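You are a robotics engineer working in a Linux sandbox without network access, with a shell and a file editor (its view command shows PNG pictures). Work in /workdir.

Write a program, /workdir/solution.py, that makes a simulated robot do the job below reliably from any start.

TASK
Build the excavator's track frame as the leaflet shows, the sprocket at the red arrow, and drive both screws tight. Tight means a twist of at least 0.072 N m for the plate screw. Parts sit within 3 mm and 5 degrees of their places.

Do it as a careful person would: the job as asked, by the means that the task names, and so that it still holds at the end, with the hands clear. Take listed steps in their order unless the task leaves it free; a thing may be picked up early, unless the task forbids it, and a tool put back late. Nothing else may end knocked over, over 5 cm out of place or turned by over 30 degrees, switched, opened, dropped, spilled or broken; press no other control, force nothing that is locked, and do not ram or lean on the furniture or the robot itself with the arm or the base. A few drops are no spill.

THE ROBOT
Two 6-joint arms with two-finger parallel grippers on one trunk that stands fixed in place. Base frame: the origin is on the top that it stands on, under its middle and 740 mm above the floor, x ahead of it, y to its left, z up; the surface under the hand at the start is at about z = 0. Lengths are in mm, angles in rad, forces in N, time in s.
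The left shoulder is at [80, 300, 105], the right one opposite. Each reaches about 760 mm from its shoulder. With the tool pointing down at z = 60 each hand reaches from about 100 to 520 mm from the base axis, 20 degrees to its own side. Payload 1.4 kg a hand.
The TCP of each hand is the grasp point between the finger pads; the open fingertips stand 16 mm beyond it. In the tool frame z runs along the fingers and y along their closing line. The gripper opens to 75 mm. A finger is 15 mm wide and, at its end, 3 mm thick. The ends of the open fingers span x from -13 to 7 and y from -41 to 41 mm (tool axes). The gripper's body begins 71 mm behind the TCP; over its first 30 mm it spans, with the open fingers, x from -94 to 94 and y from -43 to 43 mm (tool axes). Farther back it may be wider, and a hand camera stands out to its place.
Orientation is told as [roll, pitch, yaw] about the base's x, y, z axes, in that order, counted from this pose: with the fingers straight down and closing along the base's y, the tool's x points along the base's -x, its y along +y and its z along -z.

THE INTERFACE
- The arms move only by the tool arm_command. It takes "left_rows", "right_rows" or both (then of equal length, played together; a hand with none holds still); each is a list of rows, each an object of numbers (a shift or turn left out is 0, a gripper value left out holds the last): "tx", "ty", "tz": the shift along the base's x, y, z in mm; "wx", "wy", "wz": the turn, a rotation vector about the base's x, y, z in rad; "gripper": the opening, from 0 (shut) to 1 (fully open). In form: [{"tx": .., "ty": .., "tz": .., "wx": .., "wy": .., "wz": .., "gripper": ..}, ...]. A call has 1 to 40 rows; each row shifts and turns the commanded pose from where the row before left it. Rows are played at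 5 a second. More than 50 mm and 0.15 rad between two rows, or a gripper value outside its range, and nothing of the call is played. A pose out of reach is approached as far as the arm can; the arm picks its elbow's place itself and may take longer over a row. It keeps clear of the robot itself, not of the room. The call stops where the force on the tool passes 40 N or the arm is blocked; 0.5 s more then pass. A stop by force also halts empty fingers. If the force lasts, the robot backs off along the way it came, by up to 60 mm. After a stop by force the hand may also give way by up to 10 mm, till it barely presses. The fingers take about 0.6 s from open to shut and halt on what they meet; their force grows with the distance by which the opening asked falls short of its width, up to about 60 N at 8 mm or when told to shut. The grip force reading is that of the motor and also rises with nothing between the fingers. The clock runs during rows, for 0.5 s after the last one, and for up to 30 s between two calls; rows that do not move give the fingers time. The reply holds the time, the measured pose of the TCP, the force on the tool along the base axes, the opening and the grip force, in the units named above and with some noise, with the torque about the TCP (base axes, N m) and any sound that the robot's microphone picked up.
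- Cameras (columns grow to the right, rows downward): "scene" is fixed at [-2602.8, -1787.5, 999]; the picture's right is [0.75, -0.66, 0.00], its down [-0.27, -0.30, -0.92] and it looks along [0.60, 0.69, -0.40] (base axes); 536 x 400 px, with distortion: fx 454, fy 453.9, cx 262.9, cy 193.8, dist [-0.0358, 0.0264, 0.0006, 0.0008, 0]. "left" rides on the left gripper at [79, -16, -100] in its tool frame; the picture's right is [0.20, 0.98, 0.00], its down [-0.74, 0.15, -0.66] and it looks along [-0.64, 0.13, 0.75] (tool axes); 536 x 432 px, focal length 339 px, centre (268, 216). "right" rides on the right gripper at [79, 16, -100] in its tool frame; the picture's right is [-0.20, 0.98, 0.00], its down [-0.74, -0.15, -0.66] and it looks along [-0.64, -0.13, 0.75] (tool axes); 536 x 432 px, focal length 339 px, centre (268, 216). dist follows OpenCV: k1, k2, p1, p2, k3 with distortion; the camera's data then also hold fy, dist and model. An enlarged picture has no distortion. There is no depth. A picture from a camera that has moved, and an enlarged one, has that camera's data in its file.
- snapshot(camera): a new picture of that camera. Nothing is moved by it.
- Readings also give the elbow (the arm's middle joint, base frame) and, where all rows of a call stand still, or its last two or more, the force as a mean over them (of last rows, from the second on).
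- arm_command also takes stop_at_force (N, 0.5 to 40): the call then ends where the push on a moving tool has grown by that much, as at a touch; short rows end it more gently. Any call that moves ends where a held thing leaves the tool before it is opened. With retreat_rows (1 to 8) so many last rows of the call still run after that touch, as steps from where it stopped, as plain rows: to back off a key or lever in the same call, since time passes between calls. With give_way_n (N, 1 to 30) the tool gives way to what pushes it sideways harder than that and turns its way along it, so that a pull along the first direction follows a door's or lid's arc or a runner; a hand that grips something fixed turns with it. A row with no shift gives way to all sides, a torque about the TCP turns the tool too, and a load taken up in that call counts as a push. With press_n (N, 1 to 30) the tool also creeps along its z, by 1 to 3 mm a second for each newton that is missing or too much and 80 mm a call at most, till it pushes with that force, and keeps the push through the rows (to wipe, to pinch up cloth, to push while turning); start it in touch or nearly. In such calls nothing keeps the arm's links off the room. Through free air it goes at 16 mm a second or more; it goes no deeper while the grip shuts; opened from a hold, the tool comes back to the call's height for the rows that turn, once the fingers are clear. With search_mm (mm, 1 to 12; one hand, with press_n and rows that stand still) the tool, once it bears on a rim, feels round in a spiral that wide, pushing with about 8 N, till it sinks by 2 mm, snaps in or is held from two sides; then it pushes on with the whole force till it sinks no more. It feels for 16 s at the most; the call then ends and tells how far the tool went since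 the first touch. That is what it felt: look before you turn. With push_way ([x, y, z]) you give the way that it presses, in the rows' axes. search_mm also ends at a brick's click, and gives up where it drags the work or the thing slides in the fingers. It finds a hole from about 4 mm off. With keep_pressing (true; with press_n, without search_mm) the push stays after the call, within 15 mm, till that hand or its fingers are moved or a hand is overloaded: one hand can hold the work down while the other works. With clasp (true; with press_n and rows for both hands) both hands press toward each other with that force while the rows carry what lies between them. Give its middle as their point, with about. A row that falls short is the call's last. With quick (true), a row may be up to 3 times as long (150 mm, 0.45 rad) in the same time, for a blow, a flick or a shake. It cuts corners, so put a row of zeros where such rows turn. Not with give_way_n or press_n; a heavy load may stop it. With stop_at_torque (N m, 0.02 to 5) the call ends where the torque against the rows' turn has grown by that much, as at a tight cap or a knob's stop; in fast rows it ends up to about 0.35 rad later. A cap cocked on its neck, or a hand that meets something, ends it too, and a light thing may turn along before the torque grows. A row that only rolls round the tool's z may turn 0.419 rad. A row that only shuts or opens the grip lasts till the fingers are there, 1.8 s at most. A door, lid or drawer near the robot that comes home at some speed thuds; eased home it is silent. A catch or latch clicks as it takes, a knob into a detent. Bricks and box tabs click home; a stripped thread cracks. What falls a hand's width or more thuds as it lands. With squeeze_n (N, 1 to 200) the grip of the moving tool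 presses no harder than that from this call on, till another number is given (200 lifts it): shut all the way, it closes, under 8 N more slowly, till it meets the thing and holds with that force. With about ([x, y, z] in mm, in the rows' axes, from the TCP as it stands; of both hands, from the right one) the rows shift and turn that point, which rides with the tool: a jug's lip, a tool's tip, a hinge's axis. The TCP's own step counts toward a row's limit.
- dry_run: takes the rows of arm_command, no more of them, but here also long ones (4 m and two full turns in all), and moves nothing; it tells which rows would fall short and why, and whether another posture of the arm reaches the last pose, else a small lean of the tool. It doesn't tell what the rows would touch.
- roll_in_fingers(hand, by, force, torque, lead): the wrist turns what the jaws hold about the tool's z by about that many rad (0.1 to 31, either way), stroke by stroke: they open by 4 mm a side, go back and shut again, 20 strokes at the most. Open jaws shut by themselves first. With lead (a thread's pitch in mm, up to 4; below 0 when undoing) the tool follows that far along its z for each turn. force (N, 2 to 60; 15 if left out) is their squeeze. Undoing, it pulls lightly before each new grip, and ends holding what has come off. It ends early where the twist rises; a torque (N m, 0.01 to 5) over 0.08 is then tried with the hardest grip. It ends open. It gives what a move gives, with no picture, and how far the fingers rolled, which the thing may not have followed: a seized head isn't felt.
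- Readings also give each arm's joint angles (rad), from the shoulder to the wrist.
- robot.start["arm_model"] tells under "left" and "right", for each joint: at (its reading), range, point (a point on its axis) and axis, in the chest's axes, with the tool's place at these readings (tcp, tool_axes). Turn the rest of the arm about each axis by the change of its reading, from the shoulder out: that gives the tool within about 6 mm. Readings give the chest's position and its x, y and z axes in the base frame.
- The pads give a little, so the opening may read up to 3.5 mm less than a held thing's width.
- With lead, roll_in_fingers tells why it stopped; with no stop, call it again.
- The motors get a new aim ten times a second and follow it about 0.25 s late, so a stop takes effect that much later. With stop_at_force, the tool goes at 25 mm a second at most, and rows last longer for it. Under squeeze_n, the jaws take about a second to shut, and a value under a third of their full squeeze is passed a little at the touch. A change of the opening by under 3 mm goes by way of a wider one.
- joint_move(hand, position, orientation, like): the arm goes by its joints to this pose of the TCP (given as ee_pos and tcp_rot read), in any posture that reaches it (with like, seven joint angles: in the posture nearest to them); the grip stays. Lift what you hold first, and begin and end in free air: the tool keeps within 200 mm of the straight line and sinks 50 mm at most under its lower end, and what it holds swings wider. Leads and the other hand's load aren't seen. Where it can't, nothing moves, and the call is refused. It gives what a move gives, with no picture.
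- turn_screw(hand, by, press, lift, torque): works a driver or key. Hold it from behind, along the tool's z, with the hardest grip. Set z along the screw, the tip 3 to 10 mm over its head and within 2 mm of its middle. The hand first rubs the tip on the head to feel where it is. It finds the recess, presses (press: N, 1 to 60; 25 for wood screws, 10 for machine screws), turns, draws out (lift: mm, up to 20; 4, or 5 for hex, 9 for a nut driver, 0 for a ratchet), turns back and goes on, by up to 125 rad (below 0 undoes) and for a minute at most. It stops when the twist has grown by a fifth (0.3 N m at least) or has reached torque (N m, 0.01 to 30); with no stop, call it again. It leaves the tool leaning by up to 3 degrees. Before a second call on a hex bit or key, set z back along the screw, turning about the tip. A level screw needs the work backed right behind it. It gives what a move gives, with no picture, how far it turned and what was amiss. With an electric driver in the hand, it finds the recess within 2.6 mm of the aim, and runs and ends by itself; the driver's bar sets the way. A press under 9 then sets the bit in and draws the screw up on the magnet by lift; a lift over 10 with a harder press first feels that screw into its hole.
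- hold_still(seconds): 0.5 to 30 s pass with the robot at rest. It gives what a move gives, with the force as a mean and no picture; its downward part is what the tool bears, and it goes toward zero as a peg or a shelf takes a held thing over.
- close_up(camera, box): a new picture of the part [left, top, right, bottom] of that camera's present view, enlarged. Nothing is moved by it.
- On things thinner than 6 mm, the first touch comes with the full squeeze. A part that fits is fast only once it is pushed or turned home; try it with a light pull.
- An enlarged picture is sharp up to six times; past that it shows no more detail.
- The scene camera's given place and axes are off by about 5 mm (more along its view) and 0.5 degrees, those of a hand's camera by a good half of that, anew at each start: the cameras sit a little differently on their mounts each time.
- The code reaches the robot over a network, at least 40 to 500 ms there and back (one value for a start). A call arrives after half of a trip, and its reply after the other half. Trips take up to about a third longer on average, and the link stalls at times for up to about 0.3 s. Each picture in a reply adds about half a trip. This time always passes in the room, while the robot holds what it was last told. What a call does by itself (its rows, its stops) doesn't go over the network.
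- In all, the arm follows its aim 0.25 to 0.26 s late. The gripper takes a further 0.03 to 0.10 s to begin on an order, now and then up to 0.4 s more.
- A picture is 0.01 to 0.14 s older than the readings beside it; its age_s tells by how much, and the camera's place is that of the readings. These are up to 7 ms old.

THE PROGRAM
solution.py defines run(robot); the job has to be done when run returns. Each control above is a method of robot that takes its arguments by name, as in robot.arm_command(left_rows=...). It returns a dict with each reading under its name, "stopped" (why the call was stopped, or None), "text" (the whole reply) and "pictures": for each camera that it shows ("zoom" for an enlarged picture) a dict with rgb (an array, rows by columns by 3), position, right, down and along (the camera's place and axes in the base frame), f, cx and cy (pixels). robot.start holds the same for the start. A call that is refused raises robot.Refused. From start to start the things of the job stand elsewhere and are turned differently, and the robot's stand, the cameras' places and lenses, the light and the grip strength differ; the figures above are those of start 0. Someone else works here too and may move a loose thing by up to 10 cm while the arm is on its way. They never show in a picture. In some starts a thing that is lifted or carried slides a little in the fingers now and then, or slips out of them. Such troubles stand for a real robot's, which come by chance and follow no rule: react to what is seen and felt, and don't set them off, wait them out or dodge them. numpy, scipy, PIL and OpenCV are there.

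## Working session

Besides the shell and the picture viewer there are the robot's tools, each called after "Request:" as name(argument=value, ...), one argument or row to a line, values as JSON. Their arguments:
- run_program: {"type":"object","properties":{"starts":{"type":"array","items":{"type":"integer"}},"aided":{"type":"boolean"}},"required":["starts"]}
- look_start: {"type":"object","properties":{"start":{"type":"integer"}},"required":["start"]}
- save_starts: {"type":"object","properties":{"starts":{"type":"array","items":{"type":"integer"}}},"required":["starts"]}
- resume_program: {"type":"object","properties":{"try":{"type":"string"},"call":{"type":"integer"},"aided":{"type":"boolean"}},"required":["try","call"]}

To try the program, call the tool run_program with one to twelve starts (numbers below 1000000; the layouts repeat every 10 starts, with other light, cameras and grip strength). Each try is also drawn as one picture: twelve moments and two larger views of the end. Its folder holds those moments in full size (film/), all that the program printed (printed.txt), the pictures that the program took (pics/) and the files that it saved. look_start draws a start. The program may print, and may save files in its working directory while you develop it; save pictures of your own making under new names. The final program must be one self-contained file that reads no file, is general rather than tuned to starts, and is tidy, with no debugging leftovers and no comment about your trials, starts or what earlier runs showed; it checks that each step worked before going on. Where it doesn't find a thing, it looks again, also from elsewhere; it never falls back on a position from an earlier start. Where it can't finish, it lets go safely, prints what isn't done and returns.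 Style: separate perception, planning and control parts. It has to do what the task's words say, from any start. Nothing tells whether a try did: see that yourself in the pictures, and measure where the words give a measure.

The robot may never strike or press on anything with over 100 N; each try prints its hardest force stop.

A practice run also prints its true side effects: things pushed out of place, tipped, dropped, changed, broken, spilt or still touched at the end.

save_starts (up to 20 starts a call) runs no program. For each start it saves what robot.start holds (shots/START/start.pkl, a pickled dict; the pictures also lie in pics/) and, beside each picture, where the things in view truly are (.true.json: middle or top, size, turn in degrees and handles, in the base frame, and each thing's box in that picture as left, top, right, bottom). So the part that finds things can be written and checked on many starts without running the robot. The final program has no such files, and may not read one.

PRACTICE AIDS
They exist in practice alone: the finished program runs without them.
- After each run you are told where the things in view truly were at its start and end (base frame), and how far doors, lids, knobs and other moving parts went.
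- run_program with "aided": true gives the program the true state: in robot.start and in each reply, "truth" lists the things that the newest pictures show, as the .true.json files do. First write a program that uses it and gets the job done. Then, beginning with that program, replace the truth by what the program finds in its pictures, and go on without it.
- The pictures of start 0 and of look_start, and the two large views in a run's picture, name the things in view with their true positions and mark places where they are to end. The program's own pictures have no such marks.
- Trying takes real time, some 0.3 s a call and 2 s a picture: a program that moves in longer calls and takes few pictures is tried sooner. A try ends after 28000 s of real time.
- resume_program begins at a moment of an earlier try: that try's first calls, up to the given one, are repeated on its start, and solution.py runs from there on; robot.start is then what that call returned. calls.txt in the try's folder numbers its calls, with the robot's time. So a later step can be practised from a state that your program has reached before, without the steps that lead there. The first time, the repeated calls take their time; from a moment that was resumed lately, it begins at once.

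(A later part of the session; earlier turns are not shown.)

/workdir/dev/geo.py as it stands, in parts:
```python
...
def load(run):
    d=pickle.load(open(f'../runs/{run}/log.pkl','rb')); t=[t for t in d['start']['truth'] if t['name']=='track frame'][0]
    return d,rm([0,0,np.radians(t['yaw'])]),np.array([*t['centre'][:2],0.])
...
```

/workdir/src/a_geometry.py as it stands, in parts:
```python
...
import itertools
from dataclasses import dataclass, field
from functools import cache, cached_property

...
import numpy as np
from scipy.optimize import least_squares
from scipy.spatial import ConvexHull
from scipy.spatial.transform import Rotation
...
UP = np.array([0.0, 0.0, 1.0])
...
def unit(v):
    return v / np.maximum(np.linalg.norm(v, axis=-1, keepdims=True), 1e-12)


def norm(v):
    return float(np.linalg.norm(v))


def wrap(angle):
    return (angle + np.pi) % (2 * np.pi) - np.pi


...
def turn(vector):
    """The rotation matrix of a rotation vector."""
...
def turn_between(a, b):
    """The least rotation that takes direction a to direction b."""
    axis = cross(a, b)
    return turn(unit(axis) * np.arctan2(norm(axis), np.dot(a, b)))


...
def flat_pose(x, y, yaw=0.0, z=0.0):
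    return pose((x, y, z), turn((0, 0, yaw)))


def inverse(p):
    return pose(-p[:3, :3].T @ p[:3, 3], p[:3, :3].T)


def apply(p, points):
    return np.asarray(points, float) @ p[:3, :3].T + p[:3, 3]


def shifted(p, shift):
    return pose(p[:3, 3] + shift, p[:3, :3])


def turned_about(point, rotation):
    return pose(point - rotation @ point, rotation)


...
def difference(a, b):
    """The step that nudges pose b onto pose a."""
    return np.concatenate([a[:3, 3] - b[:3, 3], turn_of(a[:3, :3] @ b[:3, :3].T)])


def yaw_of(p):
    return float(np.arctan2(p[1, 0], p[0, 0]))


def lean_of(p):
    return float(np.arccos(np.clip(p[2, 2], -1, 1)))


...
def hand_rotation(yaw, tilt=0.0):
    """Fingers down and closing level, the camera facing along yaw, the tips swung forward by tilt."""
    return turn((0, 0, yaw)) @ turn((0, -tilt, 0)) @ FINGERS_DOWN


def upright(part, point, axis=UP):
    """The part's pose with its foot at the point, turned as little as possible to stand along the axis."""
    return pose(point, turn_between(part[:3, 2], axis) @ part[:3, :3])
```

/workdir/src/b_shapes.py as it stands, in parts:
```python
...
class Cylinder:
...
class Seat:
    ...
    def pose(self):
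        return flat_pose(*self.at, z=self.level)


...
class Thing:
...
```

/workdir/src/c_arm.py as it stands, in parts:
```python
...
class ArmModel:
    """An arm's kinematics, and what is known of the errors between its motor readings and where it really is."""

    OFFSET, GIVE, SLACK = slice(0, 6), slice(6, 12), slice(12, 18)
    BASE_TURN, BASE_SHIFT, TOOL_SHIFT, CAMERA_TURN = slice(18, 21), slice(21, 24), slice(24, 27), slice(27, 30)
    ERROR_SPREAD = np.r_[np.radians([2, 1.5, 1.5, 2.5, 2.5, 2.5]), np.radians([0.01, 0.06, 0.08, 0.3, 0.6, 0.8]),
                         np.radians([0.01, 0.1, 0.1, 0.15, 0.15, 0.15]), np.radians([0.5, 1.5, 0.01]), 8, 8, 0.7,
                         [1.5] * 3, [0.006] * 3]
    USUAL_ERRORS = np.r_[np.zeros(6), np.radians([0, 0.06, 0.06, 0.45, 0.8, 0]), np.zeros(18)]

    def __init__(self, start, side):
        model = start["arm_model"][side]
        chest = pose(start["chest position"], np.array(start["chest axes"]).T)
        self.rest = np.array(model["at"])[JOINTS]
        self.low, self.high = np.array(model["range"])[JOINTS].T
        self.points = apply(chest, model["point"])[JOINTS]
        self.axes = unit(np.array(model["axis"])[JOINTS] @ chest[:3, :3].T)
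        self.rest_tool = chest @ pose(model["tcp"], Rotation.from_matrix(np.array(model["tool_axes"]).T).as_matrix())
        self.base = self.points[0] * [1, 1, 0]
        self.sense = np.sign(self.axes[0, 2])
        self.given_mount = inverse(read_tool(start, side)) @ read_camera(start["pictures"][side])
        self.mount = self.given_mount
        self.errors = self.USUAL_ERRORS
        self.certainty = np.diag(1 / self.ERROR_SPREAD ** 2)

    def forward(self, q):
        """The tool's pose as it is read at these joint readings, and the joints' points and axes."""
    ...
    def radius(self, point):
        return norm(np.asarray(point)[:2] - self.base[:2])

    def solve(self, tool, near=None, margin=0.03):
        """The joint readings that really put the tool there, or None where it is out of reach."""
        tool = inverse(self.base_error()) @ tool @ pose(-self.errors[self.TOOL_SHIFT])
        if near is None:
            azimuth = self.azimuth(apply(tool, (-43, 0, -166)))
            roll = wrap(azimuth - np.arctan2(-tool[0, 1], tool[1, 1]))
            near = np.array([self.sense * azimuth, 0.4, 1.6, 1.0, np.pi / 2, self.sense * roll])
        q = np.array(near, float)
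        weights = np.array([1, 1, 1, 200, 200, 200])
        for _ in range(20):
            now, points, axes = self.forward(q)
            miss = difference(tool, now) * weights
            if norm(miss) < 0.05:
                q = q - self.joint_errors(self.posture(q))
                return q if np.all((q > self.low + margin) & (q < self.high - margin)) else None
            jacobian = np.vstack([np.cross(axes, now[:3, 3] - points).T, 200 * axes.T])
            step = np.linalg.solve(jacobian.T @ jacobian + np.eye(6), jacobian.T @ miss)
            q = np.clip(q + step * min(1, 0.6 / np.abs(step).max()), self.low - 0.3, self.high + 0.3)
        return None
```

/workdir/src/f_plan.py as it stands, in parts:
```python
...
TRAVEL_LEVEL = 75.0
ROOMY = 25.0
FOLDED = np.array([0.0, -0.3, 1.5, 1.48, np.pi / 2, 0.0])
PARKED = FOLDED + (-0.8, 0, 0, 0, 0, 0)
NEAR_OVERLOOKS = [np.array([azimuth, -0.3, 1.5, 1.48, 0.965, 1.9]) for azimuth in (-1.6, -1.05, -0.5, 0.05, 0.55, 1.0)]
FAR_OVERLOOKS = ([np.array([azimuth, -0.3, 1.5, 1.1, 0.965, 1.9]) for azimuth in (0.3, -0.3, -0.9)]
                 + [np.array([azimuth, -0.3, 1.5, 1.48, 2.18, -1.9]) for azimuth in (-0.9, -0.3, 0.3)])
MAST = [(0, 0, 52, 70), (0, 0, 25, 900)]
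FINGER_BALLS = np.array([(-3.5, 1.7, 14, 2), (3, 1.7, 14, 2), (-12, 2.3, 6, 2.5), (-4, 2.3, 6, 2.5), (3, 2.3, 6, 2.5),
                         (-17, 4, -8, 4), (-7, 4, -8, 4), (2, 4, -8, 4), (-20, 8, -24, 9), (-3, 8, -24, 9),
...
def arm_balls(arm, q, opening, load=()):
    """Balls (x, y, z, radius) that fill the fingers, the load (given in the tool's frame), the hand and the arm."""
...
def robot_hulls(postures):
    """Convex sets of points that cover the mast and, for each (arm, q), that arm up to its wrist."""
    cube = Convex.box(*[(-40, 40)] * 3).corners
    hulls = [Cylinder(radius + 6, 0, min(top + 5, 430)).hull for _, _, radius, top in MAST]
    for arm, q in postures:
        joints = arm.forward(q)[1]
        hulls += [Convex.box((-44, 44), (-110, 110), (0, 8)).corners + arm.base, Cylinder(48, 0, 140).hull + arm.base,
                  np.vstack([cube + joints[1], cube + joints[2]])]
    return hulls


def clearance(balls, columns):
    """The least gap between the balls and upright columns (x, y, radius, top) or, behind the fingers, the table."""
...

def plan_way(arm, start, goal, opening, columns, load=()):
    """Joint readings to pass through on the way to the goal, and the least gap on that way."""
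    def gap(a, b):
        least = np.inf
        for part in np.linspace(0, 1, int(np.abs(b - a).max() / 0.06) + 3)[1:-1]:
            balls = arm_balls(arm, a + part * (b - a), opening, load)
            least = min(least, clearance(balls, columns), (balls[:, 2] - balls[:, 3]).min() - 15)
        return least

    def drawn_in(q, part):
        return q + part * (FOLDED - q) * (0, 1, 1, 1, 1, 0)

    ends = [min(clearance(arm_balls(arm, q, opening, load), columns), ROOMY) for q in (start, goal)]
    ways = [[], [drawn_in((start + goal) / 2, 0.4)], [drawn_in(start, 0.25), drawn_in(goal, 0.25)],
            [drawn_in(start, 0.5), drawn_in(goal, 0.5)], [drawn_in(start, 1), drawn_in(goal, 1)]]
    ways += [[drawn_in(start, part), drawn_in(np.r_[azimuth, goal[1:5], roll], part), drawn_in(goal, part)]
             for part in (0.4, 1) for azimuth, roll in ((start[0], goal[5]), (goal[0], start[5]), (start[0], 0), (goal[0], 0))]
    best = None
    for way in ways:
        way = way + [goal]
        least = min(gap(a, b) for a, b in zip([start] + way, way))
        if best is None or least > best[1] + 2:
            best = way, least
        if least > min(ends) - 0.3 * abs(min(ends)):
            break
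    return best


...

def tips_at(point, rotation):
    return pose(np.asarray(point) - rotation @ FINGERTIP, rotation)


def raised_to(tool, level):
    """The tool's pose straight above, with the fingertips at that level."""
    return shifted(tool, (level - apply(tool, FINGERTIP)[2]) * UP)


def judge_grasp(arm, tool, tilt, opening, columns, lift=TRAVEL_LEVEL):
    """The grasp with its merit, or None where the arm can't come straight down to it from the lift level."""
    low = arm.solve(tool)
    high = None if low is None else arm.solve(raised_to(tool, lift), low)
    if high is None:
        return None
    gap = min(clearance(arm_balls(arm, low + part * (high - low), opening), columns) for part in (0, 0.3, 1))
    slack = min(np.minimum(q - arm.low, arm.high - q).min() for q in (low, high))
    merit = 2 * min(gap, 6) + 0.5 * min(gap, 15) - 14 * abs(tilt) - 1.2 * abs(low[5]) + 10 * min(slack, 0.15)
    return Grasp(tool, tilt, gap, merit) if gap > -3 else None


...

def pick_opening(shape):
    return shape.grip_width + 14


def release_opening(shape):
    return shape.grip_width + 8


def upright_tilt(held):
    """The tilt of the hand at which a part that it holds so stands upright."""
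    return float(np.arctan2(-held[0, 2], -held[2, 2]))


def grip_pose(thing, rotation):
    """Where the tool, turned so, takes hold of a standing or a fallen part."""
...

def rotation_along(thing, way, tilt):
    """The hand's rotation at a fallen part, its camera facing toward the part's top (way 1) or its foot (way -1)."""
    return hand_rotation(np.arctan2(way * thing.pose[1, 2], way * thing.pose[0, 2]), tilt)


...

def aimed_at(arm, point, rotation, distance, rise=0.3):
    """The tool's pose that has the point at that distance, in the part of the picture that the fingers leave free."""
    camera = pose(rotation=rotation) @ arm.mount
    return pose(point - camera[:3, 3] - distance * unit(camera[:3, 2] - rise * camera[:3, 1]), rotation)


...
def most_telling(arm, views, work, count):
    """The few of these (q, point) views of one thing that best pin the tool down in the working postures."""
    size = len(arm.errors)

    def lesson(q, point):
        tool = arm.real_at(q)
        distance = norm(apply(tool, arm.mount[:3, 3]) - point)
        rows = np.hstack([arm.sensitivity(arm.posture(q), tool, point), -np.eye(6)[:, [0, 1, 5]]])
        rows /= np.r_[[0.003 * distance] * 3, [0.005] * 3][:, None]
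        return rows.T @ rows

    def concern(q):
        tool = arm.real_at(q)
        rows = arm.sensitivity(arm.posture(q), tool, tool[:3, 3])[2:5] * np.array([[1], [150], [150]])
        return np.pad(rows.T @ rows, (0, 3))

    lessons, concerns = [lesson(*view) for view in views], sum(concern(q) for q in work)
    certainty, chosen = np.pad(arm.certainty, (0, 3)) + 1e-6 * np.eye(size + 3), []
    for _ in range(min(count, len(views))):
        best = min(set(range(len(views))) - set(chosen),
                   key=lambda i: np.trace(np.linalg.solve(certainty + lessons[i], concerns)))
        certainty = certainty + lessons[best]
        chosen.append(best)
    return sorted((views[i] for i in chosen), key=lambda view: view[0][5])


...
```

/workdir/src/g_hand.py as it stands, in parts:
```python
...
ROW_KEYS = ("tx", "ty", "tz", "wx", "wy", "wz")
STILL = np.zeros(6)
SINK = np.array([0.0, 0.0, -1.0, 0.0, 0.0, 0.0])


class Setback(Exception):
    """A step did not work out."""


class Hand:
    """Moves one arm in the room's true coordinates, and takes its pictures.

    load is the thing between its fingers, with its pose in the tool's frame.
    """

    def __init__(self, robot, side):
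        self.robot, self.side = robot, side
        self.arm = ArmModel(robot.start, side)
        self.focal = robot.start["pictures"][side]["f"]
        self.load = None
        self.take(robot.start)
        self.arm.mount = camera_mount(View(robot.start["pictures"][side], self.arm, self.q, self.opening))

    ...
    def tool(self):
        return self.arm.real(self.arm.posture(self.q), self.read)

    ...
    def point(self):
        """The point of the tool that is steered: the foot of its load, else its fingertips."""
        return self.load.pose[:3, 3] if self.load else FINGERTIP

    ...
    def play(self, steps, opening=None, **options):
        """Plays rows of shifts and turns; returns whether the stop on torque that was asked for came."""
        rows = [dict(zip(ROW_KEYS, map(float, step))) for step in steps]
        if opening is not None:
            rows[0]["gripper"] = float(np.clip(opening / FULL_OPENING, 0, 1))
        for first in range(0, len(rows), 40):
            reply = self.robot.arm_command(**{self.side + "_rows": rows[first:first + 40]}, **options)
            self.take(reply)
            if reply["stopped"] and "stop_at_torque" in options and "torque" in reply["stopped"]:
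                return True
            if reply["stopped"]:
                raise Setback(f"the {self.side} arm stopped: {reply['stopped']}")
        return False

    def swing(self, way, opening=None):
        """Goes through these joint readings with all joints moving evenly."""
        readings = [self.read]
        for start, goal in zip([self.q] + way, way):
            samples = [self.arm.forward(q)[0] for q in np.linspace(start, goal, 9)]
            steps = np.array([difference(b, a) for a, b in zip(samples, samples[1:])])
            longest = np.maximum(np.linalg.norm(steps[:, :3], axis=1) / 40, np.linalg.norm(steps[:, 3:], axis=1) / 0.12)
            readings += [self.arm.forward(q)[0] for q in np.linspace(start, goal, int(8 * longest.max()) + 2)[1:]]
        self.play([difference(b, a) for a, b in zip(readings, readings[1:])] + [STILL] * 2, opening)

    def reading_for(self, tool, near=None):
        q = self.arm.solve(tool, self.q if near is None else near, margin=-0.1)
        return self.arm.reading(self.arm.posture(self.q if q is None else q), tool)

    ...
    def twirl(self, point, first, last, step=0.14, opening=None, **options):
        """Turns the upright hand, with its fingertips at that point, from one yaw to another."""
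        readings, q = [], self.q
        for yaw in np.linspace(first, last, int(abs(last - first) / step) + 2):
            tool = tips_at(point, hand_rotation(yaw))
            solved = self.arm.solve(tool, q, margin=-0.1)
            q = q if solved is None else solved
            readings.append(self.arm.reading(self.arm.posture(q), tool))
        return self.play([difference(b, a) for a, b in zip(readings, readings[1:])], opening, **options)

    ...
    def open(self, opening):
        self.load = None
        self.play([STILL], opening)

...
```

```bash
cd /workdir/src; cp -r ../src ../dev/src_v2; python - <<'E'
import re
def sub(path, a, b, count=1):
    s=open(path).read()
    assert a in s, (path, a)
    open(path,'w').write(s.replace(a,b,count))

# ---- geometry
sub('a_geometry.py','from dataclasses import dataclass, field\n','from dataclasses import dataclass\n')
sub('a_geometry.py','from scipy.optimize import least_squares\n','')
sub('a_geometry.py','''def upright(part, point, axis=UP):
    """The part's pose with its foot at the point, turned as little as possible to stand along the axis."""
    return pose(point, turn_between(part[:3, 2], axis) @ part[:3, :3])
''','''def hand_yaw(tool):
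    return float(np.arctan2(-tool[0, 1], tool[1, 1]))


def levelled(p, z):
    return flat_pose(*p[:2, 3], yaw_of(p), z)


def upright(part, point, axis=UP):
    """The part's pose with its foot at the point, turned as little as possible to stand along the axis."""
    return pose(point, turn_between(part[:3, 2], axis) @ part[:3, :3])


def at_distance(p, eye, distance):
    """The pose slid along the line of sight until it is that far from the eye."""
    return pose(eye + distance * unit(p[:3, 3] - eye), p[:3, :3])
''')
sub('c_arm.py',"roll = wrap(azimuth - np.arctan2(-tool[0, 1], tool[1, 1]))","roll = wrap(azimuth - hand_yaw(tool))")
sub('c_arm.py','''    """An arm's kinematics, and what is known of the errors between its motor readings and where it really is."""
''','''    """An arm's kinematics, and what is known of the errors between its motor readings and where it really is.

    permits is a function that asks the robot whether it would take up a list of joint readings.
    """
''')
sub('c_arm.py','''    def __init__(self, start, side):
        model = start["arm_model"][side]
''','''    def __init__(self, start, side, permits=None):
        self.permits = permits
        model = start["arm_model"][side]
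''')

# ---- planning
s=open('f_plan.py').read()
s=s.replace('''PARKED = FOLDED + (-0.8, 0, 0, 0, 0, 0)
''','''TUCKED = np.array([0.0, -0.36, 2.19, 1.31, np.pi / 2, 0.0])
PARKED = FOLDED + (-0.8, 0, 0, 0, 0, 0)
''')
s=s.replace('''MAST = [(0, 0, 52, 70), (0, 0, 25, 900)]
''','''MAST = [(0, 0, 50, 105)] + [(0.35 * (130 - top), 0, 26, top) for top in range(160, 640, 60)]
''')
s=s.replace('''    hulls = [Cylinder(radius + 6, 0, min(top + 5, 430)).hull for _, _, radius, top in MAST]
''','''    hulls = [Cylinder(58, 0, 110).hull] + [Cylinder(34, top - 65, top, x, y).hull for x, y, _, top in MAST[1:6]]
''')
a=s.index('def plan_way('); b=s.index('def tips_at(')
s=s[:a]+'''def keeps_clear(arm, postures):
    """Whether the arm stays off the robot's own body at these joint readings; the robot is asked where it is close."""
    for q in postures:
        balls = arm_balls(arm, q, 0)
        if arm.radius(balls[0]) < 270 or clearance(balls[balls[:, 2] > 60], np.array(MAST)) < 45:
            return arm.permits(postures)
    return True


def plan_ways(arm, start, goal, opening, columns, load=()):
    """Lists of joint readings that lead to the goal clear of the columns: the plain and roomy ones first."""
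    def gap(a, b):
        least = np.inf
        for part in np.linspace(0, 1, int(np.abs(b - a).max() / 0.06) + 3)[1:-1]:
            balls = arm_balls(arm, a + part * (b - a), opening, load)
            least = min(least, clearance(balls, columns), (balls[:, 2] - balls[:, 3]).min() - 15)
        return least

    def drawn(q, posture, part):
        return q + part * (posture - q) * (0, 1, 1, 1, 1, 0)

    ways = [[], [drawn((start + goal) / 2, FOLDED, 0.4)]]
    ways += [[drawn(start, posture, part), drawn(goal, posture, part)]
             for posture, part in ((FOLDED, 0.25), (FOLDED, 0.5), (FOLDED, 1), (TUCKED, 0.5), (TUCKED, 1))]
    ways += [[drawn(q, posture, part) for q in (start, np.r_[azimuth, goal[1:5], roll], goal)]
             for posture, part in ((FOLDED, 0.4), (FOLDED, 1), (TUCKED, 1))
             for azimuth, roll in ((start[0], goal[5]), (goal[0], start[5]), (start[0], 0), (goal[0], 0))]
    ways += [[drawn(start, first, 1), drawn(q, first, 1), drawn(q, second, 1), drawn(goal, second, 1)]
             for first, second, q in ((FOLDED, TUCKED, np.r_[1.0, goal[1:]]), (TUCKED, FOLDED, np.r_[1.0, start[1:]]))]
    at_ends = min([clearance(arm_balls(arm, q, opening, load), columns) for q in (start, goal)] + [ROOMY])
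    cramped = []
    for way in ways:
        least = min(gap(a, b) for a, b in zip([start] + way, way + [goal]))
        if least > at_ends - 0.3 * abs(at_ends):
            yield way + [goal]
        elif least > min(at_ends, 4) - 4:
            cramped.append((least, way + [goal]))
    yield from (way for _, way in sorted(cramped, key=lambda item: -item[0]))


@dataclass
class Grasp:
    """A pose of the tool at a thing, the joint readings above and at it, the gap that it leaves, and how good it is."""
    tool: np.ndarray
    postures: list
    gap: float
    merit: float


'''+s[b:]
a=s.index('def judge_grasp('); b=s.index('def pick_opening(')
s=s[:a]+'''def judge_grasp(arm, tool, opening, columns, lift=TRAVEL_LEVEL):
    """The grasp with its merit, or None where the arm can't come straight down to it from the lift level."""
    low = arm.solve(tool)
    high = None if low is None else arm.solve(raised_to(tool, lift), low)
    if high is None:
        return None
    gap = min(clearance(arm_balls(arm, low + part * (high - low), opening), columns) for part in (0, 0.3, 1))
    slack = min(np.minimum(q - arm.low, arm.high - q).min() for q in (low, high))
    merit = (2 * min(gap, 6) + 0.5 * min(gap, 15) - 14 * (np.pi - lean_of(tool)) - 1.2 * abs(low[5])
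             + 10 * min(slack, 0.15))
    return Grasp(tool, [high, low], gap, merit) if gap > -3 else None


def best_grasp(arm, grasps):
    ranked = sorted(filter(None, grasps), key=lambda grasp: -grasp.merit)
    return next((grasp for grasp in ranked if keeps_clear(arm, grasp.postures)), None)


def plan_grasp(arm, point, tilt, opening, columns, sides=np.radians(np.arange(-120, 121, 15))):
    """The best grasp at that tilt with the fingertips at that point, or None."""
    tools = [tips_at(point, hand_rotation(arm.azimuth(point) + side, tilt)) for side in sides]
    return best_grasp(arm, [judge_grasp(arm, tool, opening, columns) for tool in tools])


'''+s[b:]
a=s.index('def rotation_along('); b=s.index('def aimed_at(')
s=s[:a]+'''def top_heading(part):
    """The direction in which the top of a fallen part points."""
    return float(np.arctan2(part[1, 2], part[0, 2]))


def plan_pick(arm, thing, tilt, columns):
    """The best grasp that picks a part up; at a fallen one a positive tilt swings the fingertips toward its foot."""
    opening = pick_opening(thing.shape)
    if not thing.lies:
        return plan_grasp(arm, apply(thing.pose, UP * thing.shape.grip_level), tilt, opening, columns)
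    rotations = hand_rotation(top_heading(thing.pose), -tilt), hand_rotation(top_heading(thing.pose) + np.pi, tilt)
    return best_grasp(arm, [judge_grasp(arm, grip_pose(thing, rotation), opening, columns) for rotation in rotations])


def plan_put(arm, load, foot, columns, lean=0.0):
    """The best grasp that sets the load with its foot at that point, upright to within lean, or None."""
    tilt = upright_tilt(load.pose)
    tilt -= np.clip(tilt, -lean, lean)
    if abs(tilt) > 0.85:
        return None
    return plan_grasp(arm, foot + load.shape.grip_level * UP, tilt, release_opening(load.shape), columns)


@dataclass
class Transfer:
    """How an arm takes a part from one place to another."""
    pick: Grasp
    put: Grasp

    @property
    def merit(self):
        return self.pick.merit + self.put.merit


def plan_transfer(arm, thing, foot, columns_there, columns_here, lean=0.0):
    """How the arm picks the part up and sets it with its foot at that point, upright to within lean; or None."""
    best = None
    for tilt in (0.7, 0.6, 0.8) if thing.lies else (0, 0.15, -0.15, 0.3, -0.3, 0.45, 0.6):
        if best and best.merit > 42 - 28 * abs(tilt):
            break
        pick = plan_pick(arm, thing, tilt, columns_there)
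        put = pick and plan_put(arm, Thing(thing.shape, inverse(pick.tool) @ thing.pose), foot, columns_here, lean)
        if put and (best is None or pick.merit + put.merit > best.merit):
            best = Transfer(pick, put)
    return best


def plan_turning(arm, thing, spot, columns):
    """How the arm lays a fallen part at that spot with its top toward the arm, as it is best taken up; or None."""
    for tilt in (0, 0.3, -0.3, 0.6, -0.6):
        if pick := plan_pick(arm, thing, tilt, columns):
            swing = turn(UP * (arm.azimuth(spot) + np.pi - top_heading(thing.pose)))
            tools = [shifted(turned_about(thing.middle, turn(UP * side) @ swing) @ pick.tool, (spot - thing.middle) * (1, 1, 0))
                     for side in (0, -0.6, 0.6, -1.2, 1.2)]
            if put := best_grasp(arm, [judge_grasp(arm, tool, release_opening(thing.shape), columns) for tool in tools]):
                return Transfer(pick, put)
    return None


def plan_plate_hold(arm, plate, seat, columns):
    """The tool's pose on the side plate in which the arm can both lift it and lay it on its seat, or None."""
    options = []
    for along, end, tilt in itertools.product((0, -46, 46), (0, np.pi), (0, 0.15, -0.15, 0.3, -0.3)):
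        hold = tips_at((along, 0, max(-2, 1 - plate[2, 3]) + 5 * abs(tilt)), hand_rotation(end, tilt))
        pair = [judge_grasp(arm, place @ hold, PLATE_OPENING, columns, place[2, 3] + 30) for place in (plate, seat)]
        if all(pair):
            options.append((sum(grasp.merit for grasp in pair) - 0.4 * abs(along), hold, pair))
    options.sort(key=lambda option: -option[0])
    return next((hold for _, hold, pair in options if all(keeps_clear(arm, grasp.postures) for grasp in pair)), None)


def plan_stroke(arm, point, columns):
    """The first and the last yaw of the longest clockwise turn of the upright hand about this point, up to 3.3 rad."""
    def free(yaw):
        grasp = judge_grasp(arm, tips_at(point, hand_rotation(yaw)), SCREW_OPENING, columns, point[2] + 18)
        return bool(grasp) and grasp.gap > -1 and keeps_clear(arm, grasp.postures)

    yaws = arm.azimuth(point) + 0.15 * np.arange(13, -14, -1)
    longest = max((list(run) for is_free, run in itertools.groupby(yaws, free) if is_free), key=len, default=[0.0])
    spare = max(0, len(longest) - 22) // 2
    return longest[spare], longest[-1 - spare]


'''+s[b:]
s=s.replace('''ROOMY = 25.0
''','''ROOMY = 25.0
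PLATE_OPENING, SCREW_OPENING = 72.0, 17.0
''')
s=s.replace('''    for _ in range(min(count, len(views))):
        best = min(set(range(len(views))) - set(chosen),
                   key=lambda i: np.trace(np.linalg.solve(certainty + lessons[i], concerns)))
        certainty = certainty + lessons[best]
        chosen.append(best)
    return sorted((views[i] for i in chosen), key=lambda view: view[0][5])
''','''    left = set(range(len(views)))
    while left and len(chosen) < count:
        best = min(left, key=lambda i: np.trace(np.linalg.solve(certainty + lessons[i], concerns)))
        left.remove(best)
        if keeps_clear(arm, [views[best][0]]):
            certainty = certainty + lessons[best]
            chosen.append(views[best])
    return sorted(chosen, key=lambda view: view[0][5])
''')
open('f_plan.py','w').write(s)

# ---- hand
s=open('g_hand.py').read()
s=s.replace("ArmModel(robot.start, side)","ArmModel(robot.start, side, self.permits)")
s=s.replace('''class Setback(Exception):
    """A step did not work out."""
''','''class Setback(Exception):
    """A step did not work out."""


def as_rows(steps):
    return [dict(zip(ROW_KEYS, map(float, step))) for step in steps]


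def steps_between(poses):
    return [difference(b, a) for a, b in zip(poses, poses[1:])]
''')
s=s.replace("        rows = [dict(zip(ROW_KEYS, map(float, step))) for step in steps]\n        if opening","        rows = as_rows(steps)\n        if opening")
a=s.index('    def swing('); b=s.index('    def reading_for(')
s=s[:a]+'''    def readings_along(self, way):
        """The tool's readings, a row apart, on the way through these joint readings with all joints moving evenly."""
        readings = [self.read]
        for start, goal in zip([self.q] + way, way):
            steps = np.array(steps_between([self.arm.forward(q)[0] for q in np.linspace(start, goal, 9)]))
            longest = np.maximum(np.linalg.norm(steps[:, :3], axis=1) / 40, np.linalg.norm(steps[:, 3:], axis=1) / 0.12)
            readings += [self.arm.forward(q)[0] for q in np.linspace(start, goal, int(8 * longest.max()) + 2)[1:]]
        return readings

    def would_pass(self, way, then=()):
        """Whether the robot, which keeps its arms off its own body, would go this way and then take these steps."""
        readings = self.readings_along(way)
        readings = readings[:-1:len(readings) // 34 + 1] + readings[-1:]
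        try:
            reply = self.robot.dry_run(**{self.side + "_rows": as_rows(steps_between(readings) + list(then))})
        except self.robot.Refused:
            return False
        return "fall short" not in reply["text"]

    def permits(self, postures):
        """Whether the robot would take up these joint readings, with some room for corrections at the last."""
        lead_in = [np.r_[q[0], TUCKED[1:5], q[5]] for q in (self.q, postures[0])]
        return self.would_pass(lead_in + postures, LEEWAY)

    def swing(self, way, opening=None):
        self.play(steps_between(self.readings_along(way)) + [STILL] * 2, opening)
        if np.abs(self.q - way[-1]).max() > 0.15:
            raise Setback(f"the {self.side} arm fell short of its goal")

'''+s[b:]
s=s.replace("        return self.play([difference(b, a) for a, b in zip(readings, readings[1:])], opening, **options)","        return self.play(steps_between(readings), opening, **options)")
s=s.replace('''SINK = np.array([0.0, 0.0, -1.0, 0.0, 0.0, 0.0])
''','''SINK = np.array([0.0, 0.0, -1.0, 0.0, 0.0, 0.0])
LEEWAY = np.pad([(5, 5, -3), (-10, 0, 0), (0, -10, 0), (10, 0, 0)], ((0, 0), (0, 3)))
''')
open('g_hand.py','w').write(s)
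E
grep -n "hull" b_shapes.py | head -20
```

```text
30:    def hull(self):
99:    def hull(self):
100:        return Cylinder(self.radius, 0, self.height).hull
178:def sheet_hull(top):
192:        self.hull = np.vstack([sheet_hull(SHEET)] + [solid.hull for solid in self.solids])
203:    hull = sheet_hull(PLATE_THICKNESS)
204:    solids = [Convex(hull)]
258:    def hull(self):
259:        return apply(self.pose, self.shape.hull)
263:        return self.hull.mean(0)
```

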